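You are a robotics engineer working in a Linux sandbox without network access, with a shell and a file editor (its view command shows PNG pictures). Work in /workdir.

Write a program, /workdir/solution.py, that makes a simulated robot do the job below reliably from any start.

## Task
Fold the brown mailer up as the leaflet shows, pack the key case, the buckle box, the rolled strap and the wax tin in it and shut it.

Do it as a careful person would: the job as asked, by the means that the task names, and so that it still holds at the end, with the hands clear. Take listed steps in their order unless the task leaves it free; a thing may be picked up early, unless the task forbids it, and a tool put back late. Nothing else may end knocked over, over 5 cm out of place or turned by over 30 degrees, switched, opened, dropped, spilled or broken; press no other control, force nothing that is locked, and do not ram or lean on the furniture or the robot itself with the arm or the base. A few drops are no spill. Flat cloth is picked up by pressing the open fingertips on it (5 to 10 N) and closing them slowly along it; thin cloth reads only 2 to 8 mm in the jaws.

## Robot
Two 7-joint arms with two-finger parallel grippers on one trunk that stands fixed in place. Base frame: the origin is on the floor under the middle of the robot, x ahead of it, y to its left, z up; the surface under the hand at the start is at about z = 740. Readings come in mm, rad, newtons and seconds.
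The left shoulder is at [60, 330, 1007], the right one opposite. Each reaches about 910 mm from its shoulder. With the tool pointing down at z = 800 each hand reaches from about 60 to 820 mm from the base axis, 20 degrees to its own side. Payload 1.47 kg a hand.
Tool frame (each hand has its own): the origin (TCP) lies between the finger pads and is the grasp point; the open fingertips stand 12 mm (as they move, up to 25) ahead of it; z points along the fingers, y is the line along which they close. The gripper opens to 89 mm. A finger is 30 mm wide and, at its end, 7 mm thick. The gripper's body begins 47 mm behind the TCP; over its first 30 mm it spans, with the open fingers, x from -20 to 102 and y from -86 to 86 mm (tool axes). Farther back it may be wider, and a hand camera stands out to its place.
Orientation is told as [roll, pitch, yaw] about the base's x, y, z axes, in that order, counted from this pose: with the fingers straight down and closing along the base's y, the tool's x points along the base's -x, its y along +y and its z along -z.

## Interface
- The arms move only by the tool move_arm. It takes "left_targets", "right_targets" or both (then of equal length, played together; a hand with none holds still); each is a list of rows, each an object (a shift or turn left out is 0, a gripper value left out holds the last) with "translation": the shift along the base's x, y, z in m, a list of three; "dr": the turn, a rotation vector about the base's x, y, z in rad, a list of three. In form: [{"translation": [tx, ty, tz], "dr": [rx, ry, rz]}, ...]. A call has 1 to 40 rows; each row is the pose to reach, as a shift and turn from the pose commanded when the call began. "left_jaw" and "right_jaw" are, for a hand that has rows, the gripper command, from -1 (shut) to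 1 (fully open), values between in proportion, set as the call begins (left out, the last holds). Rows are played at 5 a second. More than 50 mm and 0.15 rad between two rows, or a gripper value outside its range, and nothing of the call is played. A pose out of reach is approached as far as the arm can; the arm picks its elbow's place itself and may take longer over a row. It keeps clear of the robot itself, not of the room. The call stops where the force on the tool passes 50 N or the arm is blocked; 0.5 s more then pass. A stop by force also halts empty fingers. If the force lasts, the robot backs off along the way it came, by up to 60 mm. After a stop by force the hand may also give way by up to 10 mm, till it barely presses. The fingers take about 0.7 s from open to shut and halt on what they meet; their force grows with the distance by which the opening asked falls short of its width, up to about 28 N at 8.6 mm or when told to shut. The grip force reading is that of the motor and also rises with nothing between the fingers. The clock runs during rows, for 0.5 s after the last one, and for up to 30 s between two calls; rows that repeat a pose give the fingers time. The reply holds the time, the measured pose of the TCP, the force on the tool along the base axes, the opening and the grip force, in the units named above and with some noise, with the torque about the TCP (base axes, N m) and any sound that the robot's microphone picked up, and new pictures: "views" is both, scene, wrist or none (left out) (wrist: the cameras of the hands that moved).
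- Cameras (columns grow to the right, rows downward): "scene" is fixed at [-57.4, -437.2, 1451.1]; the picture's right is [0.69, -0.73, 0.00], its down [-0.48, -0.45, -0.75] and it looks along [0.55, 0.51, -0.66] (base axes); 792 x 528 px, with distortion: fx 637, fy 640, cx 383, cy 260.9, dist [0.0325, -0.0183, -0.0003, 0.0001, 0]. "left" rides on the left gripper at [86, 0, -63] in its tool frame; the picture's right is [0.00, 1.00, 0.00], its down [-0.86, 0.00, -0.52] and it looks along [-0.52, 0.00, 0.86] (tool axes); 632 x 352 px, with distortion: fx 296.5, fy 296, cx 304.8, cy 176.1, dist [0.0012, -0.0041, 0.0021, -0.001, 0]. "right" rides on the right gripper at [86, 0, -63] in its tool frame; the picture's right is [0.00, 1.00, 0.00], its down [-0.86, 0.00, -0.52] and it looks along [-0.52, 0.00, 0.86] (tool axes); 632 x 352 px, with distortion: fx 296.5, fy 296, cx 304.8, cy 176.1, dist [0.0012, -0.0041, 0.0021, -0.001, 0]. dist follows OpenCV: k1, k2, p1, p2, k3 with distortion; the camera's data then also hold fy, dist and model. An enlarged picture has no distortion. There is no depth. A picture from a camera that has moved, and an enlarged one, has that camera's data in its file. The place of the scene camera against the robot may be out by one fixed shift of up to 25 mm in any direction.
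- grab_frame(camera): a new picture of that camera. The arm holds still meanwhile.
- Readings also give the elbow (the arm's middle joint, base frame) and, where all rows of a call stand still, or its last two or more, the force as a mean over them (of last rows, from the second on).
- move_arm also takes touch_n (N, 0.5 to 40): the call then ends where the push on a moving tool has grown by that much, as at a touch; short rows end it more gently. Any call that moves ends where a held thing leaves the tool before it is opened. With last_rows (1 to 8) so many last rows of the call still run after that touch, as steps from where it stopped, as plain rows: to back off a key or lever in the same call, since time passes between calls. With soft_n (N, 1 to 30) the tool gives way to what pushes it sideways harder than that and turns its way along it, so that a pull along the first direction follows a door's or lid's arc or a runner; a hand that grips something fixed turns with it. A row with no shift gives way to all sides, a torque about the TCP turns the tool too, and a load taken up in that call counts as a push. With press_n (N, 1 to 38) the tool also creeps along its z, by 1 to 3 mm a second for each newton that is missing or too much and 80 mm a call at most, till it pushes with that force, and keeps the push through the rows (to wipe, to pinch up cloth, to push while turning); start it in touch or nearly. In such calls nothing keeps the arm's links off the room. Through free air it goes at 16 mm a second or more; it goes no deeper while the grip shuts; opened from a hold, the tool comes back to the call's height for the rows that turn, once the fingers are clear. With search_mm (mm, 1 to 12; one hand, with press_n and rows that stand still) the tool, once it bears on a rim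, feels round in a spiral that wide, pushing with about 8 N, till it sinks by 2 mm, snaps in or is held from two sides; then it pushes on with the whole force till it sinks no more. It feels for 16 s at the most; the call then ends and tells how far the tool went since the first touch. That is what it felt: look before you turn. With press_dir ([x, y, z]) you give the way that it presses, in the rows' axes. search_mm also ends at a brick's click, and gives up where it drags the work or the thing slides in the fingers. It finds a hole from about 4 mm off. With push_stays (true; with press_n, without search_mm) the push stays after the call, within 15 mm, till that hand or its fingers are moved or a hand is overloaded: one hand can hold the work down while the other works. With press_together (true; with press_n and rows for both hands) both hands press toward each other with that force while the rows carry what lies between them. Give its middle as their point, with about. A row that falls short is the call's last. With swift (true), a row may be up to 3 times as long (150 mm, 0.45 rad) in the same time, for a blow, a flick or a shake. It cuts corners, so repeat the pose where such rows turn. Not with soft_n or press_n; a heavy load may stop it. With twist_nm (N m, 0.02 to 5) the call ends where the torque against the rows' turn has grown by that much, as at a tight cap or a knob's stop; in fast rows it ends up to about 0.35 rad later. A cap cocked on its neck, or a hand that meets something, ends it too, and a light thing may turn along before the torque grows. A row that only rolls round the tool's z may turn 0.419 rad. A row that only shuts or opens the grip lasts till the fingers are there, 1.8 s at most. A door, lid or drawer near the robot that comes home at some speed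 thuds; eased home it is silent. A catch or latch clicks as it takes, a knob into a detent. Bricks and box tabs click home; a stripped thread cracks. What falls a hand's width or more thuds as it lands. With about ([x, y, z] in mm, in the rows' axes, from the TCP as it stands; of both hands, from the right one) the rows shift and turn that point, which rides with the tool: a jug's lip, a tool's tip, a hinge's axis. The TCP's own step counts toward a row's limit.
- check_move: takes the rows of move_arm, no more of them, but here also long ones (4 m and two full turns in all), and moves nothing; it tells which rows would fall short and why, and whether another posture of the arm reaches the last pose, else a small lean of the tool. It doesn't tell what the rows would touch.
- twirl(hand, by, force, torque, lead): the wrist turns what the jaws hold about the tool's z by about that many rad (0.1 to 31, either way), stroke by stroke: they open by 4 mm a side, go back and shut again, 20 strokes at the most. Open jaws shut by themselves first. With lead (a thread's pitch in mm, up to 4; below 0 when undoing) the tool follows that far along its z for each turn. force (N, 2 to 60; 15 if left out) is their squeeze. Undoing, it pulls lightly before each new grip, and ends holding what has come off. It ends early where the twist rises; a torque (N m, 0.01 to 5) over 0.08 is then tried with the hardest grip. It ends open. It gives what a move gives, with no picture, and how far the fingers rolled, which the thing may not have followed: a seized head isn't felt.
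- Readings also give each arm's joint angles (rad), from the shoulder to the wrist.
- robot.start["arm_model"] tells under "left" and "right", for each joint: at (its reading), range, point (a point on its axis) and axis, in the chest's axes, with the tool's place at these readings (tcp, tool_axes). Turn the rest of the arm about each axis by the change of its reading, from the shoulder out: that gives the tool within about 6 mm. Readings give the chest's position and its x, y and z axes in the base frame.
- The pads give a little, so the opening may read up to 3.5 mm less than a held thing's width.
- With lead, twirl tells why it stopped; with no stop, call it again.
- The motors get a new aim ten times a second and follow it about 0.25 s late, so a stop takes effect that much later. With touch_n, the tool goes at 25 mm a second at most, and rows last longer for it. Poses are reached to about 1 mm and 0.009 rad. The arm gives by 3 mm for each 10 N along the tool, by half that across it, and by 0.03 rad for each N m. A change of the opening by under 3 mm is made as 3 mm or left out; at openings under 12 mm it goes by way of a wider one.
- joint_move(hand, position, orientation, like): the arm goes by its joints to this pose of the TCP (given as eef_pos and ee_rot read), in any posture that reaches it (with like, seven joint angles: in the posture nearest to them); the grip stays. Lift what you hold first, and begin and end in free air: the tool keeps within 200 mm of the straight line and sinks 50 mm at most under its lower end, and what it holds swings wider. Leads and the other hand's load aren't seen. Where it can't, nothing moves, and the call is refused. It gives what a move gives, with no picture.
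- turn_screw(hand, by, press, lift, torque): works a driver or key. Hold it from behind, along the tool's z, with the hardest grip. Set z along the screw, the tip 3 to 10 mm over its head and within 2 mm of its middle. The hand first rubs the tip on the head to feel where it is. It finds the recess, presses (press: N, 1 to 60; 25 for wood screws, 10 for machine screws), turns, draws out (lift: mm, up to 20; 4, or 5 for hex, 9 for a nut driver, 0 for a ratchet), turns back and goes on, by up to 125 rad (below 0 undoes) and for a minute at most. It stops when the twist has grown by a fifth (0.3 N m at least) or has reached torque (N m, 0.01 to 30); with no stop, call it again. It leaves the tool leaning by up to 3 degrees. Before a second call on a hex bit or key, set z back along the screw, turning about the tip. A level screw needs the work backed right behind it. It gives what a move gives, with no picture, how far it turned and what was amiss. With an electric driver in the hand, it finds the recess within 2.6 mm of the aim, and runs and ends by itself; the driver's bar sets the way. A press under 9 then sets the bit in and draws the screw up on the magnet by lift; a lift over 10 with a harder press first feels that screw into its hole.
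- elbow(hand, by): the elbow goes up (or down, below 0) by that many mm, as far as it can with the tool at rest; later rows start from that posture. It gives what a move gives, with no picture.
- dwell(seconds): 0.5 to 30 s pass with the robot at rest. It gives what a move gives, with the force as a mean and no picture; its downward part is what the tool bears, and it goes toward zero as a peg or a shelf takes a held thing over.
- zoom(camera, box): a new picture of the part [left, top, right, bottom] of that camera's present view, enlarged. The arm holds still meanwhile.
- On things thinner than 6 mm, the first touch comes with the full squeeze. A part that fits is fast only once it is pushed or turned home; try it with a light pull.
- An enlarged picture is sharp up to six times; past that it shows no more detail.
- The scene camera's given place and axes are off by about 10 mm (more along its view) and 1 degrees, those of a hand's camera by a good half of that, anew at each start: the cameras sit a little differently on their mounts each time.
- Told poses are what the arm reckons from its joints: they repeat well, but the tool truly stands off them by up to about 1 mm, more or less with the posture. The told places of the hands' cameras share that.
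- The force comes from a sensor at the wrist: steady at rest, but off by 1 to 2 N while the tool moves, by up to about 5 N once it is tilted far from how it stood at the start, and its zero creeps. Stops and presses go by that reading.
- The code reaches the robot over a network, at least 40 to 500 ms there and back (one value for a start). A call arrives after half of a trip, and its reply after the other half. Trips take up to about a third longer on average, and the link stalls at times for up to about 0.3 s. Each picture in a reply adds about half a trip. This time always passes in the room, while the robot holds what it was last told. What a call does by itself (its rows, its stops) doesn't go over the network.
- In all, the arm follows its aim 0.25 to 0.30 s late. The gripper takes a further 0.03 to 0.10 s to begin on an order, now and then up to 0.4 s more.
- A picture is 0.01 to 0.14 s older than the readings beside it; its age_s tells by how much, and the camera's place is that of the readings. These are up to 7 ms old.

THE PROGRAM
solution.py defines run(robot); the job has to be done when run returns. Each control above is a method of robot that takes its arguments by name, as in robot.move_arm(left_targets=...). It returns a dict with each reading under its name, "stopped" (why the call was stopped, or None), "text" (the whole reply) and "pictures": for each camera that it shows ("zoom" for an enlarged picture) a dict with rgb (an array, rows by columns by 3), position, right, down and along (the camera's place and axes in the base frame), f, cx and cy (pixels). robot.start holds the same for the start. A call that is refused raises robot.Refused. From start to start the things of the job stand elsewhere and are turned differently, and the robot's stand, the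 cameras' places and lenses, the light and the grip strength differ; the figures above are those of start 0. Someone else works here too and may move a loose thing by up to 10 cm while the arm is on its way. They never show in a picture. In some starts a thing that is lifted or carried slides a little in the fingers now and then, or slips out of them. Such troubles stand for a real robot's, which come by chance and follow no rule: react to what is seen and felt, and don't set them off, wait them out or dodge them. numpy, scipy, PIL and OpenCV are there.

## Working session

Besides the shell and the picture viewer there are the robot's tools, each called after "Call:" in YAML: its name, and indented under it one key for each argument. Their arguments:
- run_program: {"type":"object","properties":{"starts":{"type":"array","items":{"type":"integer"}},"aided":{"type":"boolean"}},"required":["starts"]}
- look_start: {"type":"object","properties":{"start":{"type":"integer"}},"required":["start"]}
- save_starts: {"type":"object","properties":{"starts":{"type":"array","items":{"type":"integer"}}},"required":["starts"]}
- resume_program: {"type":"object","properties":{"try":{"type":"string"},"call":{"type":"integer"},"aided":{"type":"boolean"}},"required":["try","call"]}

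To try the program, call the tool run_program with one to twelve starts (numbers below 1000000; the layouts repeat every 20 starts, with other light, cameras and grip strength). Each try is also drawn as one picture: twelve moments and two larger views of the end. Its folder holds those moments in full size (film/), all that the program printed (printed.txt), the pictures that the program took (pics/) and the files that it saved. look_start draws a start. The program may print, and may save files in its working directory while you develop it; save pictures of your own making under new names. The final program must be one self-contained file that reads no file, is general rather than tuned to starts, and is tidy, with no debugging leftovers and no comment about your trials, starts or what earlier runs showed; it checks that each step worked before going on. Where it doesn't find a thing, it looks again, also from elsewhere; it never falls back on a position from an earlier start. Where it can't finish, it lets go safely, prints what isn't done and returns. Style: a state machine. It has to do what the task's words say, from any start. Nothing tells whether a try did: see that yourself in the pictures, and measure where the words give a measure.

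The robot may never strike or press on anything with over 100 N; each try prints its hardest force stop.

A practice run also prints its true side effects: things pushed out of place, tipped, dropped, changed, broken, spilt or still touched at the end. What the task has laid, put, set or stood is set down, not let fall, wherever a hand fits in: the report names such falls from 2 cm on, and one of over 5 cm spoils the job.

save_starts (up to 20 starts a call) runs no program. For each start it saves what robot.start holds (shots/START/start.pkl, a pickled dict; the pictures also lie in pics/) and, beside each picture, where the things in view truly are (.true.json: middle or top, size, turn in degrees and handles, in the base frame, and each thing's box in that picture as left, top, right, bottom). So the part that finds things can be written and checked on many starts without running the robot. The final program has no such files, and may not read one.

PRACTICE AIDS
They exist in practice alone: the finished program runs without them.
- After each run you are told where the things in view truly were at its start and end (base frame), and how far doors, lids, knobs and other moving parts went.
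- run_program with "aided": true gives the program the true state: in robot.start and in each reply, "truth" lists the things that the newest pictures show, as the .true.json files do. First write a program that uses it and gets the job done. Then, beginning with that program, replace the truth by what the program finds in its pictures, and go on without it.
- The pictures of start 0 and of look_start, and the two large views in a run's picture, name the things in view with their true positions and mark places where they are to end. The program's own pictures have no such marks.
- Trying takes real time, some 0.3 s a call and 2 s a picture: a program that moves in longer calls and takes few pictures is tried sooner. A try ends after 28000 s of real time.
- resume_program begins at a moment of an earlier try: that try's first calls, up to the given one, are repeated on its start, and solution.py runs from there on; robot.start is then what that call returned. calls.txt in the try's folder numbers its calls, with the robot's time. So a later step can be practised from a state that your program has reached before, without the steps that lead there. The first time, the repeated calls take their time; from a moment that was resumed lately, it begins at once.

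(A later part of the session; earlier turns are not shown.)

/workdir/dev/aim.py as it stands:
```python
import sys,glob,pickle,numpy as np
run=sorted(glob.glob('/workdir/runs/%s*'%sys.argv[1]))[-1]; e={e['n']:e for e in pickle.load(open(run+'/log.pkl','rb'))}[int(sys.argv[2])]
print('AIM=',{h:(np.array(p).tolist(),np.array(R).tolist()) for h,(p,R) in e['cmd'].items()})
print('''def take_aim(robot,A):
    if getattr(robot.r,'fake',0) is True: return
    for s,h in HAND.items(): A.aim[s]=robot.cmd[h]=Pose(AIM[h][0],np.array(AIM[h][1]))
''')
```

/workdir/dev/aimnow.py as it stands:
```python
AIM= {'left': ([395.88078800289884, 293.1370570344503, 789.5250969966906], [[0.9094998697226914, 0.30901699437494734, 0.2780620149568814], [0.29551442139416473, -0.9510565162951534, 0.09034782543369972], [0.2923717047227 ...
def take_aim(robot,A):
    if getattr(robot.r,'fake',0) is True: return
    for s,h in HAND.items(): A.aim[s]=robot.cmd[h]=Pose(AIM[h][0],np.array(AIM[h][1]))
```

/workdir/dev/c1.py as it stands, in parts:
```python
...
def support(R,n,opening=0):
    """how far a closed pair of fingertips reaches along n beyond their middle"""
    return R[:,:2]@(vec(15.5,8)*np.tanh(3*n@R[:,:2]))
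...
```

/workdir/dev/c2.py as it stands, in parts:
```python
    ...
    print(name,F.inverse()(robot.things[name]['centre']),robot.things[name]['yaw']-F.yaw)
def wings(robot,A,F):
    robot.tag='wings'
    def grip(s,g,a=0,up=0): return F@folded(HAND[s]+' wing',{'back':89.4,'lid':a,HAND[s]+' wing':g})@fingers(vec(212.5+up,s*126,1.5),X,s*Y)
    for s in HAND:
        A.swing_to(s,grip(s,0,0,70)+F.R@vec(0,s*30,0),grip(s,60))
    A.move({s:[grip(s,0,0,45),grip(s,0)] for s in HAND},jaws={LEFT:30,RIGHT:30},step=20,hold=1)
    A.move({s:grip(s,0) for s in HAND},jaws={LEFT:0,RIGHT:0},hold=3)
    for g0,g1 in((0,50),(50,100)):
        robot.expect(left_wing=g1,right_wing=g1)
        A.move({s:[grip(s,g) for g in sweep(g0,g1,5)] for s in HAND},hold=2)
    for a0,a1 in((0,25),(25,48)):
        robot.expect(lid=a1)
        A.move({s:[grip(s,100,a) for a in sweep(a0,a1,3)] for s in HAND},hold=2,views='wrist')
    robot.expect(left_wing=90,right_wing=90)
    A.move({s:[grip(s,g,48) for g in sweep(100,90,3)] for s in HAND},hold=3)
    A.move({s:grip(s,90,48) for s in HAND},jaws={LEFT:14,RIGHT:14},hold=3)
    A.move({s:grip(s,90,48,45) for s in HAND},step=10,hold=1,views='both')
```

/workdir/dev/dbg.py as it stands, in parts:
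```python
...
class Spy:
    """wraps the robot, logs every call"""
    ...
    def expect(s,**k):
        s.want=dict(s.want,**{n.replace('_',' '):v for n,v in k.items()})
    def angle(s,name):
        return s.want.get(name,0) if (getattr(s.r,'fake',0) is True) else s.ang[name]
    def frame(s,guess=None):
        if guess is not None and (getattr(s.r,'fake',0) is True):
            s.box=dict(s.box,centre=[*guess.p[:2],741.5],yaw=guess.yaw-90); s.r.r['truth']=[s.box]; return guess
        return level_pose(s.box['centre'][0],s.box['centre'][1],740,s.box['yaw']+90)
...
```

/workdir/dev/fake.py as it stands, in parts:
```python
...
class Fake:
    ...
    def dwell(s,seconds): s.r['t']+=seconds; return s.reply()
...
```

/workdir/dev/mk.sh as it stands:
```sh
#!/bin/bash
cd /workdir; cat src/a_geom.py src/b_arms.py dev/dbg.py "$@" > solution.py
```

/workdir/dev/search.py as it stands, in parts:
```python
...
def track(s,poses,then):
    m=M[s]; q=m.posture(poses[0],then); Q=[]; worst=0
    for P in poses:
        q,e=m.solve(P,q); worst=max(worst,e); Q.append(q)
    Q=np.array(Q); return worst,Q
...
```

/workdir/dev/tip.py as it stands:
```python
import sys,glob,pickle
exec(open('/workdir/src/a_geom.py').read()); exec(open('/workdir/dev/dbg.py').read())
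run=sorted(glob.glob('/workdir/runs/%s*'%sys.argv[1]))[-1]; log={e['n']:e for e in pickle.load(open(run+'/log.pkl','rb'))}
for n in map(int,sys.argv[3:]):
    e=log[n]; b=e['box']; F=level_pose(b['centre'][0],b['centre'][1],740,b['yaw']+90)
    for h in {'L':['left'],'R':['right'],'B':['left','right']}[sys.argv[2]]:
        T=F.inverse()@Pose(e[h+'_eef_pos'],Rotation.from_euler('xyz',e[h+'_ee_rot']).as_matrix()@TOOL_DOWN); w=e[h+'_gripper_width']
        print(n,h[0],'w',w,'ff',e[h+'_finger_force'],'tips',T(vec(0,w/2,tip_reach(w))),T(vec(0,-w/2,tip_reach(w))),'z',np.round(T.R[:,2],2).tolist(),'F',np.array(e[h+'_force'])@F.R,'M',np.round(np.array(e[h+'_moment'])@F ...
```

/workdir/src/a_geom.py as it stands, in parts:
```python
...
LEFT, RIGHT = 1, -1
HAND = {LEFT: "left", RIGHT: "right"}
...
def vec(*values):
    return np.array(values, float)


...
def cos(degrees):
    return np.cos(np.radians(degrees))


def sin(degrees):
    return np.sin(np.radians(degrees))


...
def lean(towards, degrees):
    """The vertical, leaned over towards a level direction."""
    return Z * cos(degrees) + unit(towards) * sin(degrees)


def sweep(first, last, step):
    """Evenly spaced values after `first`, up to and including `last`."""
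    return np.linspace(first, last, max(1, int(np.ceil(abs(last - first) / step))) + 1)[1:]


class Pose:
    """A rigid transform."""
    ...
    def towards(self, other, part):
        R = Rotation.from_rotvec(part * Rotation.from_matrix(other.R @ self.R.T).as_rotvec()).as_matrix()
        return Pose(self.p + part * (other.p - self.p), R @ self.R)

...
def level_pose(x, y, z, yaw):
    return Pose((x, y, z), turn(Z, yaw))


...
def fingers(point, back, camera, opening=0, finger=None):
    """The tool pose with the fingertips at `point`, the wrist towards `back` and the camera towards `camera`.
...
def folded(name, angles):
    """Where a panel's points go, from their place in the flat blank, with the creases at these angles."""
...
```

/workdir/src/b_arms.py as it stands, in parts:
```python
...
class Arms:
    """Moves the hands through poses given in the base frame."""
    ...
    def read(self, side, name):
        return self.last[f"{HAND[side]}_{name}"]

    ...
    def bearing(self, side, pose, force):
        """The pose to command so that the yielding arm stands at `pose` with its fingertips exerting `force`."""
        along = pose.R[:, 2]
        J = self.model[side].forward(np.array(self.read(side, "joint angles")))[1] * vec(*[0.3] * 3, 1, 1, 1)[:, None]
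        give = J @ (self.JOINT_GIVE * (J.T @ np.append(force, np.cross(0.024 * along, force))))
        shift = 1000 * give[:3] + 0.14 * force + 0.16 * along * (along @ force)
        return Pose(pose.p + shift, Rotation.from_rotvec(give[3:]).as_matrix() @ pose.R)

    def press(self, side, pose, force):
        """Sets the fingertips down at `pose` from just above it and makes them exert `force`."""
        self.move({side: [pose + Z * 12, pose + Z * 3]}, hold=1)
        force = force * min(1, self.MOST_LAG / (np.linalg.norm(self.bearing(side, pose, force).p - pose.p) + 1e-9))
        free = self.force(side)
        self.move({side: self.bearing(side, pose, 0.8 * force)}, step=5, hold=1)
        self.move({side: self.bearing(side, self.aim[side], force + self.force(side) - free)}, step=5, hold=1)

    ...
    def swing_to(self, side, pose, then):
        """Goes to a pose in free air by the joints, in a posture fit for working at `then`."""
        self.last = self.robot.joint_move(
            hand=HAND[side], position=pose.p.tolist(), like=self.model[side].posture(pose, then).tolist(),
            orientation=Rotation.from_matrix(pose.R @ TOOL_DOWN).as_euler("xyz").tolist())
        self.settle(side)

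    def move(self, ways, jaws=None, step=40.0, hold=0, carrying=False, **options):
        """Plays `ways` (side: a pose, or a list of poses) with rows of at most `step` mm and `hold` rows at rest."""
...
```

```bash
cd /workdir; cat > dev/search2.py <<'EOF'
import sys; sys.path.insert(0,'/workdir/dev')
from search import *
for x,y,psi in ((460,210,18),(490,200,18),(490,150,18),(490,150,35),(490,150,0),(520,180,25)):
  for re_ in (15,-10):
    F=level_pose(x,y,740,psi); out=''
    for s in HAND:
        def grip(g,a=0,up=0,ln=15):
            b=X*cos(ln)+s*Y*sin(ln)
            return F@folded(HAND[s]+' wing',{'back':89.4,'lid':a,HAND[s]+' wing':g})@fingers(vec(215,s*124,1.5)+b*up,b,-s*Y)
        P=[grip(0,0,30),grip(0)]+[grip(g) for g in sweep(0,100,20)]+[grip(100,a,0,re_) for a in sweep(0,48,12)]+[grip(90,48,30,re_)]
        w,Q=track(s,P,grip(50))
        out+=f' | {HAND[s][0]} err {w:.0f} q0 {np.round(Q[0],1)} qe {np.round(Q[-1],1)}'
    print(x,y,psi,re_,out)
EOF
python3 dev/search2.py
```

```text
460 210 18 15  | l err 175 q0 [ 0.1 -0.2 -0.3  2.3  0.3  1.  -1.6] qe [-0.  -1.1  1.3  3.1 -0.2  0.   1.7] | r err 0 q0 [ 0.5  0.7  0.2  1.2  0.1  1.2 -1.3] qe [ 2.2  0.7 -1.2  2.2 -2.   0.2  3. ]
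460 210 18 -10  | l err 22 q0 [ 0.1 -0.2 -0.3  2.3  0.3  1.  -1.6] qe [-0.1 -0.8  0.6  3.1 -0.1  0.2  0.8] | r err 0 q0 [ 0.5  0.7  0.2  1.2  0.1  1.2 -1.3] qe [ 1.6  0.3 -0.8  2.2 -0.8  0.2  1.3]
490 200 18 15  | l err 35 q0 [ 0.1 -0.1 -0.2  2.2  0.3  1.  -1.6] qe [-0.7 -1.3  1.4  3.1 -0.7 -0.4  2. ] | r err 0 q0 [ 0.4  0.8  0.2  1.1  0.1  1.3 -1.3] qe [ 2.2  1.4 -1.6  2.3 -0.9 -0.5  2.2]
490 200 18 -10  | l err 0 q0 [ 0.1 -0.1 -0.2  2.2  0.3  1.  -1.6] qe [-0.3 -0.6  0.5  3.  -0.5  0.1  1.1] | r err 0 q0 [ 0.4  0.8  0.2  1.1  0.1  1.3 -1.3] qe [ 1.6  0.3 -0.8  2.2 -0.6  0.2  1.2]
490 150 18 15  | l err 0 q0 [ 0.2 -0.1 -0.2  2.2  0.3  1.  -1.5] qe [-0.5 -0.8  1.2  2.9 -1.6  0.2  2.7] | r err 4 q0 [ 0.4  0.6  0.2  1.3  0.1  1.2 -1.4] qe [ 1.8  0.3 -1.   2.3 -2.3  0.5  2.9]
490 150 18 -10  | l err 0 q0 [ 0.2 -0.1 -0.2  2.2  0.3  1.  -1.5] qe [-0.1 -0.5  0.5  2.9 -0.8  0.2  1.4] | r err 0 q0 [ 0.4  0.6  0.2  1.3  0.1  1.2 -1.4] qe [ 1.6  0.2 -0.9  2.3 -0.9  0.1  1.3]
490 150 35 15  | l err 0 q0 [ 0.4 -0.3 -0.4  2.4  0.1  0.8 -1.1] qe [-0.3 -0.2  1.2  2.7 -1.2  1.   2.5] | r err 0 q0 [ 0.5  1.   0.2  0.5  0.1  1.6 -1.6] qe [ 1.6  0.7 -0.9  2.5 -0.1 -0.9  0.6]
490 150 35 -10  | l err 0 q0 [ 0.4 -0.3 -0.4  2.4  0.1  0.8 -1.1] qe [-0.1 -0.5  0.7  2.8 -0.6  0.6  1.8] | r err 0 q0 [ 0.5  1.   0.2  0.5  0.1  1.6 -1.6] qe [ 1.1  0.2 -0.4  2.4  0.  -0.1  0.1]
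490 150 0 15  | l err 15 q0 [ 0.   0.1 -0.1  2.   0.3  1.1 -1.7] qe [-1.2 -1.2  1.7  3.1 -0.2 -1.1  1.4] | r err 0 q0 [ 0.4  0.4  0.2  1.7  0.2  1.  -1.1] qe [ 1.6  0.3 -0.5  2.3 -1.6  0.8  2.5]
490 150 0 -10  | l err 0 q0 [ 0.   0.1 -0.1  2.   0.3  1.1 -1.7] qe [-0.3 -0.4  0.5  3.  -0.4 -0.1  0.7] | r err 0 q0 [ 0.4  0.4  0.2  1.7  0.2  1.  -1.1] qe [ 1.3  0.2 -0.4  2.2 -1.   0.5  1.7]
520 180 25 15  | l err 0 q0 [ 0.1 -0.1 -0.2  2.2  0.3  0.9 -1.4] qe [-0.2 -0.3  0.9  2.9 -1.7  0.7  2.6] | r err 3 q0 [ 0.4  1.   0.3  0.7  0.   1.5 -1.4] qe [ 2.   1.2 -1.3  2.4 -0.3 -0.7  1.4]
520 180 25 -10  | l err 0 q0 [ 0.1 -0.1 -0.2  2.2  0.3  0.9 -1.4] qe [-0.2 -0.4  0.6  2.8 -0.8  0.3  1.6] | r err 3 q0 [ 0.4  1.   0.3  0.7  0.   1.5 -1.4] qe [ 1.3  0.4 -0.6  2.2 -0.4  0.   0.7]
```

```bash
cd /workdir; python3 - <<'EOF'
s=open('dev/c2.py').read()
s=s[:s.index('def wings')]+'''def wing_grip(s,g,a=0,ln=15,up=0):
    b=X*cos(ln)+s*Y*sin(ln); name=HAND[s]+' wing'
    return folded(name,{'back':89.4,'lid':a,name:g})@fingers(vec(214,s*123,1.5)+b*up,b,-s*Y)
def wings(robot,A,F):
    robot.tag='wings'
    def grip(s,*a): return F@wing_grip(s,*a)
    for s in HAND:
        A.swing_to(s,grip(s,0,0,15,50)+F.R@vec(0,s*40,0),grip(s,60))
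    A.move({s:[grip(s,0,0,15,35),grip(s,0)] for s in HAND},jaws={LEFT:26,RIGHT:26},step=20,hold=1)
    A.move({s:grip(s,0) for s in HAND},jaws={LEFT:0,RIGHT:0},hold=3)
    for g0,g1 in((0,50),(50,100)):
        robot.expect(left_wing=g1,right_wing=g1)
        A.move({s:[grip(s,g) for g in sweep(g0,g1,5)] for s in HAND},hold=2)
    for s in HAND:
        A.move({s:grip(s,100)},jaws={s:12},hold=2)
        A.move({s:grip(s,100,0,-8)},hold=1)
        A.move({s:grip(s,100,0,-8)},jaws={s:0},hold=3)
    for a0,a1 in((0,20),(20,35),(35,48)):
        robot.expect(lid=a1)
        A.move({s:[grip(s,100,a,-8)-Z*min(1,a/6) for a in sweep(a0,a1,3)] for s in HAND},hold=2,views='wrist')
    robot.expect(left_wing=90,right_wing=90)
    A.move({s:[grip(s,g,48,-8) for g in sweep(100,90,3)] for s in HAND},hold=3)
    A.move({s:grip(s,90,48,-8) for s in HAND},jaws={LEFT:14,RIGHT:14},hold=3)
    A.move({s:[grip(s,90,48,-8,40),grip(s,90,48,-8,40)+F.R@vec(0,s*110,0)] for s in HAND},step=15,hold=1,views='both')
def tuck(robot,A,F):
    robot.tag='tuck'
    ridge=fingers(vec(66,0,65.2),lean(X,30),-Y)
    R=fingers(vec(0,0,0),lean(-X,35),Y).R
    def tip(a,t,r=38,gap=0,load=0):
        T=folded('tuck',{'back':89.4,'lid':a,'tuck':t}); n=T.R[:,2]
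        return A.bearing(RIGHT,F@fingers(T(vec(252+r,0,-gap))-support(R,n),-R[:,2],Y),load*F.R@n)
    A.move({LEFT:[F@(ridge+vec(0,190,120)),F@(ridge+vec(10,0,70))],RIGHT:[tip(45,0,38,25)+F.R@vec(0,-190,30),tip(45,0,38,25)]},jaws={LEFT:0,RIGHT:0})
    A.press(LEFT,F@ridge,F.R@vec(-5,0,-25))
    way=[(48,0),(65,6),(80,10),(89,15),(88.5,35),(86,58),(80,78),(72,88),(64,95),(60,101),(60,107),(65,105),(70,102)]
    for (a0,t0),(a1,t1) in zip(way,way[1:]):
        robot.expect(lid=a1,tuck=t1)
        A.move({RIGHT:[tip(a0+(a1-a0)*f,t0+(t1-t0)*f,load=np.interp(t0+(t1-t0)*f,[0,30],[1,5])) for f in sweep(0,1,4/(abs(a1-a0)*2+abs(t1-t0)))]},hold=2)
    robot.expect(tuck=100)
    A.move({RIGHT:[tip(70,102,38,6),tip(70,102,38,30)]},step=5,hold=1,views='both')
    def top(a,gap=0):
        T=folded('lid',{'back':89.4,'lid':a}); P=fingers(T(vec(232,0,-gap)),lean(-X,12),Y); return F@(P-support(P.R,T.R[:,2]))
    A.move({RIGHT:[tip(70,102,38,30)+Z*60,top(70,20),top(70,3)]},step=20)
    robot.expect(lid=90,tuck=90)
    A.move({RIGHT:[top(a) for a in sweep(70,86,2)]},hold=2)
    A.move({RIGHT:[top(a) for a in sweep(86,92,0.5)]},hold=2)
    A.move({RIGHT:[top(90,10),top(90,80)],LEFT:[F@ridge+Z*10,F@ridge+Z*80]},step=15,views='both')
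    A.dwell(10)
'''
open('dev/c2.py','w').write(s)
EOF
cat > dev/t11.py <<'EOF'
def run(robot):
    robot=Spy(robot); A=Arms(robot); F=robot.frame()
    A.move({RIGHT:Pose(F(vec(-60,-150,160)),A.aim[RIGHT].R)})
    G=level_pose(500,150,740,22)
    grip=fingers(vec(-64,-25,30),Z,Y); up=Z
    A.move({RIGHT:[F@(grip+up*110),F@(grip+up*50),F@grip]},jaws={RIGHT:26},step=20)
    A.move({RIGHT:F@grip},jaws={RIGHT:0},hold=3)
    A.move({RIGHT:[F.towards(G,f)@grip for f in sweep(0,1,0.1)]},step=10,hold=1)
    A.move({RIGHT:G@grip},jaws={RIGHT:16},hold=2)
    A.move({RIGHT:[G@(grip+up*70),G@(grip+vec(0,-170,200))],LEFT:[A.aim[LEFT]+Z*40,Pose(G(vec(20,200,260)),A.aim[LEFT].R)]})
    wings(robot,A,robot.frame(G))
    if robot.angle('lid')>35: tuck(robot,A,robot.frame())
EOF
dev/mk.sh dev/c1.py dev/c2.py dev/t11.py; LIM=5 Q=LR python3 dev/fake.py 11 047 47; python3 -c "
import pickle,glob,numpy as np
for h in('left','right'):
  print(h,max(e[h+'_joint angles'][3] for f in glob.glob('runs/0[2-4]*/log.pkl') for e in pickle.load(open(f,'rb'))))"
```

```text
0 t608  L[-1 -1 -1]w0 R[-0 -0 -0]w48 (458,210,-0) 18/0 LT=87 LI=92 LO=90 LFE=90 LBE=90 front=89 RFE=90 back=89 RI=91 RT=89 RO=90 RBE=90
24 t666 wings L[-1 -1 -1]w14 R[-0 -0 -0]w14 (500,150,0) 22/0  left hand out of reach row 10 by 5 q=[0.02, -0.86, 0.11, 3.16, -0.83, 0.31, 1.23]
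left min [-0.4, -1.0, -2.2, 1.2, -1.2, 0.2, -1.4] max [2.7, 0.1, 0.8, 3.2, 0.4, 1.7, 2.1]
right min [0.3, -0.1, -1.1, 0.8, -0.9, -0.1, -2.5] max [1.7, 0.9, 0.4, 2.5, 0.2, 1.6, 1.1]
t 725
3  R.rib/front 5@1
4  R.rib/r front ear -4@11; R.rib/r inner -4@11; R.rib/r top -4@11; R.rib/r outer -4@11; R.rib/front -3@5; R.link/r inner 4@11; R.link/r top 4@11
5  R.rib/front 1@1; R.link/front 4@1
10 wings L.rib/l wing 5@1
11 wings R.rib/r wing -1@10; L.rib/l wing -1@10
14 wings L.palm/tuck -10@3; L.inlink/tuck -4@3; L.knuck/tuck -2@3; L.link/tuck 0@3; L.inlink/lid 4@3
15 wings L.link/tuck 2@1; L.inlink/lid 5@1
17 wings R.palm/tuck -10@3; R.inlink/tuck -4@3; R.knuck/tuck -2@3; R.link/tuck 0@3; R.inlink/lid 4@3
18 wings R.link/tuck 2@1; R.inlink/lid 5@1
19 wings L.inlink/tuck -4@9; L.body/tuck 4@7; R.body/tuck 4@7; L.rib/l wing 4@7; R.rib/r wing 4@7
22 wings L.knuck/tuck 1@1; R.knuck/tuck 1@1; L.rib/l wing 3@4; R.rib/r wing 3@4; L.link/tuck 4@1; R.link/tuck 4@1
23 wings L.palm/tuck -6@1; R.palm/tuck -6@1; L.inlink/tuck -1@1; R.inlink/tuck -1@1
24 wings L.palm/tuck 2@2; R.palm/tuck 2@2
29 tuck R.rib/tuck -4@6
31 tuck R.rib/tuck -2@6
32 tuck R.rib/tuck 4@6
34 tuck R.rib/tuck 3@8
37 tuck R.rib/tuck 3@5
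38 tuck R.rib/tuck 1@2
39 tuck R.rib/tuck 2@5
41 tuck R.rib/tuck 5@1
43 tuck R.rib/lid 5@2
44 tuck R.rib/lid 2@12
l 0  start [-0.3, -0.4, -0.2, 2.6, 0.3, 1.0, 1.2]
l 7 wings joint [0.2, -0.2, -0.4, 2.2, 0.2, 1.0, -1.4]
l 11 wings move_ [0.2, -0.2, -0.1, 2.5, 0.1, 0.6, -0.2]
l 12 wings move_ [0.1, -0.1, 0.2, 2.4, -0.3, 0.7, 1.0]
l 14 wings move_ [0.1, 0.1, 0.1, 2.1, 0.1, 1.1, 0.7]
l 19 wings move_ [0.1, -0.2, 0.1, 2.5, -0.1, 0.7, 0.9]
l 20 wings move_ [-0.0, -0.3, 0.3, 2.7, -0.5, 0.4, 1.4]
l 21 wings move_ [-0.4, -0.3, 0.8, 2.8, -1.2, 0.2, 2.1]
l 24 wings move_ [0.0, -0.9, 0.1, 3.2, -0.8, 0.3, 1.2]
l 25 tuck move_ [2.7, -1.0, -2.1, 1.2, -0.4, 1.7, -0.7]
r 0  start [0.7, 0.7, 0.3, 1.4, -0.4, 0.9, -2.2]
r 1  move_ [0.4, 0.2, 0.4, 2.1, -0.3, 0.7, -2.5]
r 2  move_ [0.8, 0.7, 0.2, 1.6, -0.2, 0.9, -0.8]
r 6  move_ [0.4, 0.2, 0.2, 1.7, -0.0, 1.2, -1.4]
r 8 wings joint [0.3, 0.7, 0.2, 1.1, 0.1, 1.4, -1.5]
r 11 wings move_ [0.6, 0.5, 0.1, 1.6, 0.1, 0.8, -0.5]
r 12 wings move_ [0.9, 0.5, -0.2, 1.6, -0.0, 0.8, 0.5]
r 17 wings move_ [0.7, 0.9, -0.1, 0.8, 0.1, 1.6, 0.4]
r 19 wings move_ [0.9, 0.4, -0.2, 1.7, 0.0, 0.8, 0.5]
r 20 wings move_ [1.0, 0.3, -0.3, 2.1, -0.2, 0.3, 0.7]
r 21 wings move_ [1.5, 0.4, -0.8, 2.3, -0.5, -0.1, 1.1]
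r 25 tuck move_ [1.4, 0.2, -0.5, 2.0, -0.5, 0.4, -0.7]
r 29 tuck move_ [1.5, 0.2, -0.6, 2.2, -0.7, 0.3, -0.3]
r 42 tuck move_ [1.1, 0.5, -0.3, 1.7, 0.0, 0.7, -1.1]
left 3.075
right 2.402
```

```bash
cd /workdir; python3 - <<'EOF'
s=open('dev/c2.py').read()
s=s.replace("vec(214,s*123,1.5)","vec(213,s*125,1.5)").replace(",-8",",2").replace("(35,48)","(35,45)").replace(",48,2",",45,2")
s=s.replace("A.move({s:[grip(s,90,45,2,40),grip(s,90,45,2,40)+F.R@vec(0,s*110,0)] for s in HAND},step=15,hold=1,views='both')",
 "A.move({s:[grip(s,90,45,2,28),grip(s,90,45,2,28)+F.R@vec(0,s*70,0),F@fingers(vec(0,s*200,150),Z,X)] for s in HAND},step=15,hold=1,views='both')")
s=s.replace("""    R=fingers(vec(0,0,0),lean(-X,35),Y).R
""","").replace("n=T.R[:,2]\n        return A.bearing(RIGHT,F@fingers(T(vec(252+r","n=T.R[:,2]; R=fingers(vec(0,0,0),lean(-X,np.interp(a+t,[48,100,160],[-8,10,42])),Y).R\n        return A.bearing(RIGHT,F@fingers(T(vec(252+r")
s=s.replace("P=fingers(T(vec(232,0,-gap)),lean(-X,12),Y)","P=fingers(T(vec(232,0,-gap)),Z,Y)")
open('dev/c2.py','w').write(s)
EOF
dev/mk.sh dev/c1.py dev/c2.py dev/t11.py; LIM=5 Q=L python3 dev/fake.py 11 047 47
```

```text
0 t608  L[-1 -1 -1]w0 R[-0 -0 -0]w48 (458,210,-0) 18/0 LT=87 LI=92 LO=90 LFE=90 LBE=90 front=89 RFE=90 back=89 RI=91 RT=89 RO=90 RBE=90
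left min [-0.4, -0.7, -0.8, 1.2, -1.5, 0.2, -1.5] max [0.6, 0.8, 0.8, 3.0, 0.6, 1.7, 2.4]
right min [0.3, 0.2, -1.3, 0.9, -1.6, -0.4, -2.5] max [1.9, 0.8, 0.4, 2.5, 0.2, 1.6, 1.4]
t 724
3  R.rib/front 5@1
4  R.rib/r front ear -4@11; R.rib/r inner -4@11; R.rib/r top -4@11; R.rib/r outer -4@11; R.rib/front -3@5; R.link/r inner 4@11; R.link/r top 4@11
5  R.rib/front 1@1; R.link/front 4@1
9 wings L.camera/tuck 5@5; R.camera/tuck 5@5
10 wings L.rib/l wing 5@1
11 wings R.rib/r wing -1@10; L.rib/l wing -1@10
19 wings L.rib/l wing 4@7; R.rib/r wing 4@7
22 wings L.rib/l wing 2@4; R.rib/r wing 2@4
27 tuck L.rib/lid 4@1
29 tuck R.rib/tuck -3@2
30 tuck R.rib/tuck -2@9
31 tuck R.rib/tuck 0@6
32 tuck R.rib/tuck 4@6
35 tuck R.rib/tuck 4@8
37 tuck R.rib/tuck 4@4
38 tuck R.rib/tuck 2@2
39 tuck R.rib/tuck 3@5
44 tuck R.rib/lid 4@12
l 0  start [-0.3, -0.4, -0.2, 2.6, 0.3, 1.0, 1.2]
l 7 wings joint [0.2, -0.2, -0.4, 2.3, 0.2, 1.0, -1.4]
l 11 wings move_ [0.2, -0.2, -0.1, 2.5, 0.1, 0.6, -0.2]
l 12 wings move_ [0.1, -0.1, 0.2, 2.4, -0.3, 0.7, 1.0]
l 20 wings move_ [-0.2, -0.3, 0.5, 2.7, -1.0, 0.3, 1.8]
l 21 wings move_ [-0.3, -0.3, 0.8, 2.8, -1.5, 0.4, 2.4]
l 24 wings move_ [0.5, -0.3, -0.5, 2.5, -0.2, 0.9, 0.5]
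l 25 tuck move_ [0.5, 0.8, -0.5, 1.2, 0.6, 1.7, -1.2]
```

Call:
resume_program:
  try: "047_start11"
  call: 243
  aided: true

```text
start 11: the program ran to its end; ended at 663 s after 24 calls; force stops 0; side effects: none; picture: runs/048_start11/film.png
truly, at the start (base frame, mm): brown mailer middle [425.0, 232.0, 741.0], turned -107.0 degrees; key case middle [456.0, -230.0, 758.0], turned 82.0 degrees; brown mailer inside top [428.0, 231.0, 743.0], turned -107.0 degrees; buckle box middle [547.0, -245.0, 759.0], turned 82.0 degrees; rolled strap middle [560.0, -149.0, 759.0], turned 82.0 degrees; wax tin middle [470.0, -130.0, 758.0], turned 82.0 degrees; spares board middle [513.0, -195.0, 744.0], turned 82.0 degrees; brown mailer back wall middle [516.0, 203.0, 741.0], turned to -0.0 degrees (shut 90.0, open 0.0); brown mailer right outer wall middle [384.0, 103.0, 741.0], turned to 0.0 degrees (shut 90.0, open 0.0); brown mailer front wall middle [334.0, 261.0, 741.0], turned to 0.0 degrees (shut 90.0, open 0.0); brown mailer right back ear middle [476.0, 81.0, 741.0], turned to 0.0 degrees (shut 90.0, open 0.0); brown mailer right front ear middle [296.0, 138.0, 741.0], turned to -0.0 degrees (shut 90.0, open 0.0); brown mailer right wall top middle [374.0, 70.0, 741.0], turned to 0.0 degrees (shut 90.0, open 0.0); brown mailer left outer wall middle [465.0, 361.0, 741.0], turned to 0.0 degrees (shut 90.0, open 0.0); brown mailer right inner wall middle [363.0, 37.0, 741.0], turned to 0.0 degrees (shut 90.0, open 0.0); brown mailer left back ear middle [553.0, 326.0, 741.0], turned to 0.0 degrees (shut 90.0, open 0.0)
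truly, at the end (base frame, mm): brown mailer middle [477.0, 142.0, 741.0], turned -68.0 degrees; key case middle [511.0, 93.0, 752.0], turned -157.0 degrees; brown mailer left lid wing middle [459.0, 251.0, 859.0], turned to 46.6 degrees (shut 90.0, open 0.0); brown mailer right lid wing middle [541.0, 51.0, 859.0], turned to 47.6 degrees (shut 90.0, open 0.0); brown mailer left wall top middle [439.0, 234.0, 805.0], turned to 87.1 degrees (shut 90.0, open 0.0); brown mailer right wall top middle [515.0, 49.0, 805.0], turned to 88.5 degrees (shut 90.0, open 0.0); brown mailer left outer wall middle [437.0, 237.0, 773.0], turned to 89.6 degrees (shut 90.0, open 0.0); brown mailer right outer wall middle [516.0, 46.0, 773.0], turned to 89.6 degrees (shut 90.0, open 0.0); brown mailer tuck flap middle [488.0, 146.0, 949.0], turned to -0.0 degrees (shut 90.0, open 0.0); brown mailer lid middle [516.0, 158.0, 864.0], turned to 18.0 degrees (shut 90.0, open 0.0); spares board middle [513.0, -195.0, 744.0], turned 82.0 degrees; brown mailer back wall middle [535.0, 166.0, 773.0], turned to 91.2 degrees (shut 90.0, open 0.0); brown mailer front wall middle [417.0, 117.0, 773.0], turned to 90.0 degrees (shut 90.0, open 0.0)
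truly, parts that move: brown mailer back wall turns from 90 (shut) to 0 (open) degrees: -0 at the start, -0 to 91.2 on the way, 91.2 at the end; brown mailer right outer wall turns from 90 (shut) to 0 (open) degrees: 0 at the start, 0 to 89.6 on the way, 89.6 at the end; brown mailer front wall turns from 90 (shut) to 0 (open) degrees: 0 at the start, 0 to 90 on the way, 90 at the end; brown mailer right back ear turns from 90 (shut) to 0 (open) degrees: 0 at the start, 0 to 0 on the way, 0 at the end; brown mailer right front ear turns from 90 (shut) to 0 (open) degrees: -0 at the start, -0 to 89.6 on the way, 89.6 at the end; brown mailer right wall top turns from 90 (shut) to 0 (open) degrees: 0 at the start, 0 to 88.6 on the way, 88.5 at the end; brown mailer left outer wall turns from 90 (shut) to 0 (open) degrees: 0 at the start, 0 to 89.6 on the way, 89.6 at the end; brown mailer right inner wall turns from 90 (shut) to 0 (open) degrees: 0 at the start, 0 to 90.8 on the way, 90.8 at the end
0 t607  L[-1 -1 -1]w0 R[-0 -0 -0]w49 (455,209,-0) 19/0 back=89 front=89 RT=89 LT=87 RI=91 LI=92
1 t610  L[-1 -1 -1]w0 R[-0 -0 -0]w48 (455,209,-0) 19/0 RFE=90 RO=90 LO=90
2 t614  L[-1 -0 -0]w0 R[-0 -0 -0]w26 (455,209,-0) 19/0 LFE=90
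3 t616  L[-1 -0 -0]w0 R[-0 -0 -0]w3 (455,209,0) 19/0 
4 t619  L[-1 -0 -0]w0 R[-0 -1 -0]w3 (500,150,0) 22/0 
5 t620  L[-1 -0 -0]w0 R[-0 -0 -0]w16 (500,150,-0) 22/0 
10 t634 wings L[-1 -1 -0]w3 R[-0 -0 -0]w3 (500,150,0) 22/0 
11 t637 wings L[-1 2 -0]w3 R[-0 -2 0]w3 (501,150,0) 22/0 RW=50 LW=50
12 t640 wings L[-1 1 -1]w3 R[-0 -2 -0]w3 (501,150,-0) 22/0 RW=100 LW=100
13 t642 wings L[-1 1 -0]w12 R[-0 -2 -0]w3 (501,150,-0) 22/0 LW=94
14 t643 wings L[-1 1 -1]w12 R[0 -1 -0]w3 (501,151,0) 21/0 
15 t645 wings L[-1 1 -1]w3 R[-0 -1 0]w3 (501,152,0) 21/0 LW=100
16 t646 wings L[-1 1 -1]w3 R[0 -1 0]w12 (501,152,0) 21/0 RW=93
17 t647 wings L[-1 1 -1]w3 R[-0 -1 -1]w12 (503,152,0) 22/0 
18 t649 wings L[-1 0 -1]w3 R[-0 -1 -0]w3 (503,151,0) 22/0 RW=100
19 t651 wings L[-0 -0 2]w3 R[0 -1 -0]w3 (504,151,0) 22/0 lid=18
20 t654 wings L[-0 -1 2]w3 R[-0 0 -0]w3 (503,151,0) 22/0 lid=32
21 t656 wings L[-1 -1 2]w3 R[-0 0 0]w3 (503,151,-0) 22/0 lid=42
22 t658 wings L[-2 0 0]w3 R[-0 -1 -0]w3 (504,151,0) 22/0 RW=90 LW=89
23 t659 wings L[-1 0 -0]w14 R[-0 -1 -0]w14 (503,151,-0) 22/0 lid=29 RW=84 LW=84
24 t663 wings L[-1 -1 -1]w14 R[-0 -0 -0]w14 (477,142,-0) 22/0 lid=18 back=91 RW=48 LW=47
```

```bash
cd /workdir; tail -2 runs/047_start11/calls.txt; ls runs | tail -1
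```

```text
242 605.1 s move_arm
243 607.7 s move_arm
048_start11
```

```bash
cd /workdir; ls runs/048_start11/pics runs/048_start11/film; python3 -c "
from PIL import Image
import numpy as np,glob
f=sorted(glob.glob('runs/048_start11/film/*'))
a=[np.array(Image.open(n).convert('RGB')) for n in f[-4:]]
print(a[0].shape)
Image.fromarray(np.vstack([np.hstack(a[:2]),np.hstack(a[2:])])).save('pics/m0.png')"; python3 dev/view.py run=048 views=front,side,top s=1.3 at='(0,0,110)' 22 23 24
```

```text
runs/048_start11/film:
00_484s.png
01_510s.png
02_510s.png
03_539s.png
04_572s.png
05_604s.png
06_604s.png
07_607s.png
08_640s.png
09_663s.png
10_663s.png
11_663s.png

runs/048_start11/pics:
298_right.json
298_right.png
298_scene.json
298_scene.png
318_left.json
318_left.png
318_right.json
318_right.png
319_left.json
319_left.png
319_right.json
319_right.png
320_left.json
320_left.png
320_right.json
320_right.png
323_left.json
323_left.png
323_right.json
323_right.png
323_scene.json
323_scene.png
(400, 640, 3)
22 wings {'lid': 41.7, 'back': 89.5, 'front': 90.0, 'right top': 88.5, 'left top': 87.1, 'right wing': 90.4, 'left wing': 89.4, 'right inner': 90.8, 'left inner': 92.3, 'right front ear': 89.6, 'right outer': 89.6, 'left outer': 89.6, 'left front ear': 89.6}
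   L tip [-22.5  92.2 102.7] [(-0.4, 'plate-1', 'left wing'), (0.0, 'plate1', 'left wing')]
   R tip [-22.7 -91.8 103.2] [(-0.3, 'plate-1', 'right wing'), (-0.1, 'plate1', 'right wing')]
   gap (np.float64(73.8), 'knuck1', 'knuck-1')
23 wings {'lid': 28.6, 'back': 89.5, 'front': 90.0, 'right top': 88.5, 'left top': 87.1, 'right wing': 84.1, 'left wing': 84.0, 'right inner': 90.8, 'left inner': 92.3, 'right front ear': 89.6, 'right outer': 89.6, 'left outer': 89.6, 'left front ear': 89.6}
   L tip [-21.1  92.  102.4] [(-0.2, 'plate-1', 'left wing'), (2.2, 'camera', 'tuck')]
   R tip [-21.4 -91.7 103.4] [(-0.3, 'plate1', 'right wing'), (3.4, 'camera', 'tuck')]
   gap (np.float64(62.5), 'knuck1', 'knuck-1')
24 wings {'lid': 18.0, 'back': 91.2, 'front': 90.0, 'right top': 88.5, 'left top': 87.1, 'right wing': 47.6, 'left wing': 46.6, 'right inner': 90.8, 'left inner': 92.3, 'right front ear': 89.6, 'right outer': 89.6, 'left outer': 89.6, 'left front ear': 89.6}
   L tip [ 25.4 197.9 149. ] []
   R tip [  25.  -200.9  150.5] []
   gap (np.float64(277.5), 'knuck1', 'knuck-1')
```

View /workdir/pics/m0.png

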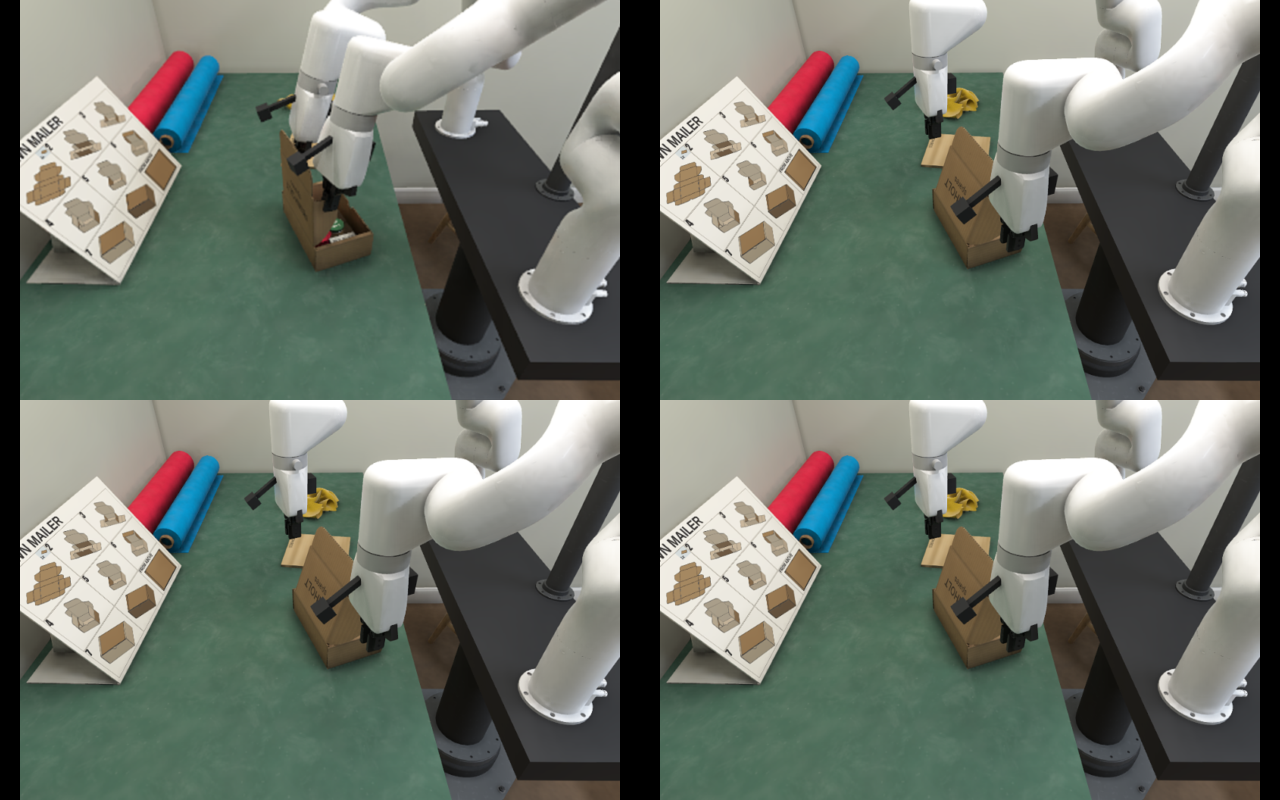

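```bash
cd /workdir; python3 -c "
from PIL import Image
import numpy as np,glob
a=[np.array(Image.open('runs/048_start11/pics/%s.png'%n).convert('RGB')) for n in('320_left','320_right','323_left','323_right')]
Image.fromarray(np.vstack([np.hstack(a[:2]),np.hstack(a[2:])])).save('pics/m0.png')"; python3 dev/view.py run=048 views=side,top s=2.4 at='(10,30,90)' 22 23 >/dev/null; python3 dev/tip.py 048 B 12 18 19 20 21 22 23
```

```text
12 l w 2.8 ff 21.8 tips [ 32.5  85.1 150.2] [ 32.   87.8 150.2] z [0.25, 0.05, -0.97] F [-0.8  0.9 -0.7] M [0.04, -0.14, -0.03]
12 r w 2.8 ff 21.7 tips [ 32.4 -87.7 152.2] [ 32.9 -84.9 152.2] z [0.25, -0.05, -0.97] F [-0.1 -1.9 -0.2] M [0.03, -0.07, 0.04]
18 l w 2.8 ff 22.0 tips [ 30.8  85.1 151.1] [ 30.3  87.9 151.1] z [0.03, 0.01, -1.0] F [-1.3 -0.  -0.9] M [0.01, -0.2, -0.05]
18 r w 2.8 ff 22.3 tips [ 29.9 -87.3 151. ] [ 30.3 -84.5 151. ] z [0.03, -0.0, -1.0] F [-0.3 -0.4 -0.4] M [0.04, -0.04, 0.06]
19 l w 3.1 ff 21.8 tips [  2.5  85.1 134. ] [  2.   88.1 133.8] z [0.36, 0.01, -0.93] F [-0.3  0.2  2.2] M [-0.0, 0.13, -0.07]
19 r w 2.8 ff 22.2 tips [  1.5 -86.8 134.1] [  1.9 -84.1 134.3] z [0.36, -0.01, -0.93] F [ 0.1 -0.8 -0.3] M [-0.06, -0.39, 0.02]
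20 l w 3.1 ff 22.1 tips [-13.   84.3 116.5] [-13.4  87.4 116.2] z [0.59, 0.01, -0.81] F [-0.2 -0.9  1.9] M [0.1, -0.07, -0.05]
20 r w 3.1 ff 21.8 tips [-13.8 -87.6 116.4] [-13.3 -84.5 116.7] z [0.59, -0.0, -0.81] F [-0.1  0.4 -0.1] M [-0.07, -0.12, 0.05]
21 l w 3.1 ff 21.4 tips [-20.5  84.6 102.8] [-20.9  87.7 102.5] z [0.72, 0.01, -0.69] F [-0.2 -1.3  2.5] M [0.11, 0.22, -0.04]
21 r w 3.1 ff 21.9 tips [-21.8 -87.4 102.2] [-21.4 -84.3 102.6] z [0.72, -0.01, -0.69] F [ 0.2  0.5 -0.3] M [-0.1, -0.54, 0.04]
22 l w 2.8 ff 22.4 tips [-22.5  90.8 102.7] [-22.5  93.6 102.7] z [0.73, 0.0, -0.69] F [-1.7  0.   0.5] M [0.04, -0.17, -0.03]
22 r w 2.8 ff 22.4 tips [-22.7 -93.2 103.2] [-22.7 -90.4 103.2] z [0.73, 0.0, -0.69] F [-0.  -1.2 -0.3] M [-0.02, 0.01, 0.02]
23 l w 13.9 ff 0.7 tips [-21.1  85.1 102.4] [-21.1  99.  102.5] z [0.73, 0.0, -0.69] F [-1.2  0.4 -0.5] M [0.04, -0.24, 0.03]
23 r w 13.9 ff 0.3 tips [-21.4 -98.7 103.4] [-21.4 -84.8 103.4] z [0.73, 0.0, -0.69] F [-0.  -1.1 -0.2] M [0.02, -0.08, 0.04]
```

View /workdir/pics/m0.png

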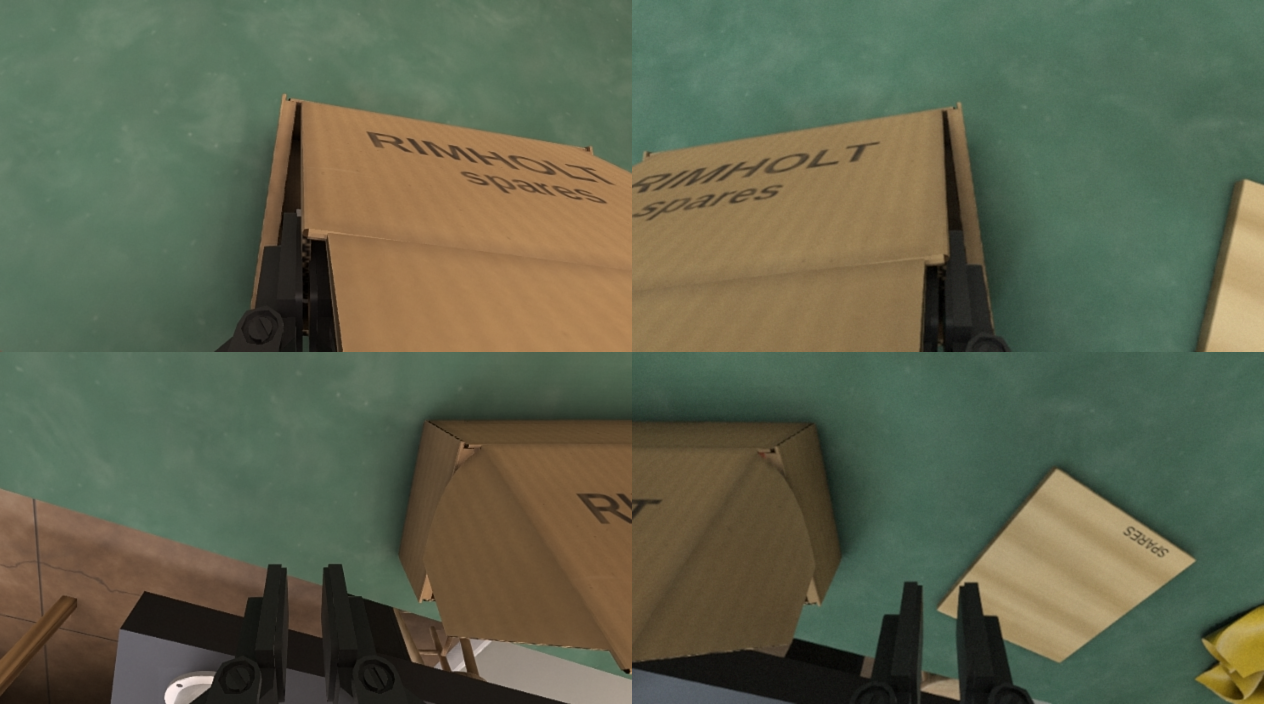

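```bash
cd /workdir; python3 - <<'EOF'
s=open('dev/c2.py').read()
a=s.index("    robot.expect(left_wing=90,right_wing=90)"); b=s.index("def tuck")
s=s[:a]+'''    lid_down(robot,A,F)
def on_lid(a,u,y,camera,gap=0):
    T=folded('lid',{'back':89.4,'lid':a}); P=fingers(T(vec(127+u,y,-gap)),lean(X,np.interp(a,[45,90],[15,0])),camera); return P-support(P.R,T.R[:,2])
def lid_down(robot,A,F):
    def grip(s,*a): return F@wing_grip(s,*a)
    def top(a,gap=0): return F@on_lid(a,95,30,-Y,gap)
    robot.expect(left_wing=90,right_wing=90)
    A.move({s:[grip(s,g,45,2)-Z for g in sweep(100,91,3)] for s in HAND},hold=1)
    for s in HAND:
        A.move({s:grip(s,91,45,2)},jaws={s:14},hold=3)
        A.move({s:[grip(s,90,45,2,28),grip(s,90,45,2,28)+F.R@vec(0,s*70,0),F@fingers(vec(-10,s*190,170),Z,X)]},step=15,hold=1)
        if s==LEFT:
            A.move({s:[top(42,35)+F.R@vec(0,130,20),top(42,35),top(42,5)]},jaws={s:0},step=20)
            A.move({s:[top(43),top(45)]},step=3,hold=2)
    robot.expect(lid=87,tuck=0)
    A.move({LEFT:[top(a) for a in sweep(45,88,2)]},hold=3)
    robot.expect(lid=55)
    A.move({LEFT:[top(a) for a in sweep(88,48,2)]+[top(48,25)]},hold=2)
'''+s[b:]
s=s.replace("""A.move({LEFT:[F@(ridge+vec(0,190,120)),F@(ridge+vec(10,0,70))],RIGHT:[tip(45,0,38,25)+F.R@vec(0,-190,30),tip(45,0,38,25)]},jaws={LEFT:0,RIGHT:0})
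    A.press(LEFT,F@ridge,F.R@vec(-5,0,-25))""","""A.move({LEFT:F@(ridge+vec(10,0,70))})
    A.press(LEFT,F@ridge,F.R@vec(-5,0,-25))
    A.move({RIGHT:[tip(50,0,38,25)+F.R@vec(0,-160,10),tip(50,0,38,25)]},jaws={RIGHT:0})""").replace("way=[(48,0)","way=[(50,0)")
s=s.replace("""    def top(a,gap=0):
        T=folded('lid',{'back':89.4,'lid':a}); P=fingers(T(vec(232,0,-gap)),Z,Y); return F@(P-support(P.R,T.R[:,2]))
""","""    def top(a,gap=0): return F@on_lid(a,108,0,Y,gap)
""").replace("[45,90],[15,0]","[45,70],[15,0]")
open('dev/c2.py','w').write(s)
EOF
python3 dev/aim.py 048 21 > dev/aimnow.py
cat > dev/t12.py <<'EOF'
def run(robot):
    robot=Spy(robot); A=Arms(robot); take_aim(robot,A); F=level_pose(500,150,740,22)
    lid_down(robot,A,F)
    if robot.angle('lid')>35: tuck(robot,A,robot.frame())
EOF
dev/mk.sh dev/c1.py dev/c2.py dev/aimnow.py dev/t12.py; LIM=5 Q=L python3 dev/fake.py 11 048 21
```

```text
0 t656  L[-0 -1 2]w3 R[0 0 -0]w3 (503,151,-0) 22/0 lid=42 back=90 front=90 RT=88 LT=87 RW=100 LW=100 RI=91 LI=92 RFE=90 RO=90 LO=90 LFE=90
left min [-0.3, -0.7, -0.8, 1.2, -1.5, 0.2, -1.3] max [1.0, 0.8, 0.8, 3.0, 0.6, 1.8, 2.4]
right min [0.5, 0.1, -1.3, 1.1, -1.4, -0.4, -1.4] max [1.9, 0.7, 0.1, 2.5, 0.2, 1.5, 1.3]
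t 745
5  L.rib/lid -2@5; LR.camera/camera 13@5
8  L.rib/lid -4@20
15 tuck R.rib/tuck -1@9
16 tuck R.rib/tuck -2@9
17 tuck R.rib/tuck 1@6
18 tuck R.rib/tuck 4@6
19 tuck R.rib/tuck 4@7
24 tuck R.rib/tuck 2@2
25 tuck R.rib/tuck 3@5
30 tuck R.rib/lid 4@12
l 0  start [-0.3, -0.3, 0.8, 2.8, -1.5, 0.4, 2.4]
l 3  move_ [0.5, -0.4, -0.5, 2.5, -0.2, 1.0, 0.6]
l 4  move_ [0.8, 0.3, -0.7, 1.9, 0.3, 1.2, -1.1]
l 8  move_ [1.0, 0.1, -0.6, 2.4, 0.1, 0.7, -0.9]
l 9  move_ [0.9, 0.3, -0.7, 1.9, 0.3, 1.2, -1.1]
l 10 tuck move_ [0.5, 0.8, -0.6, 1.2, 0.6, 1.8, -1.3]
```

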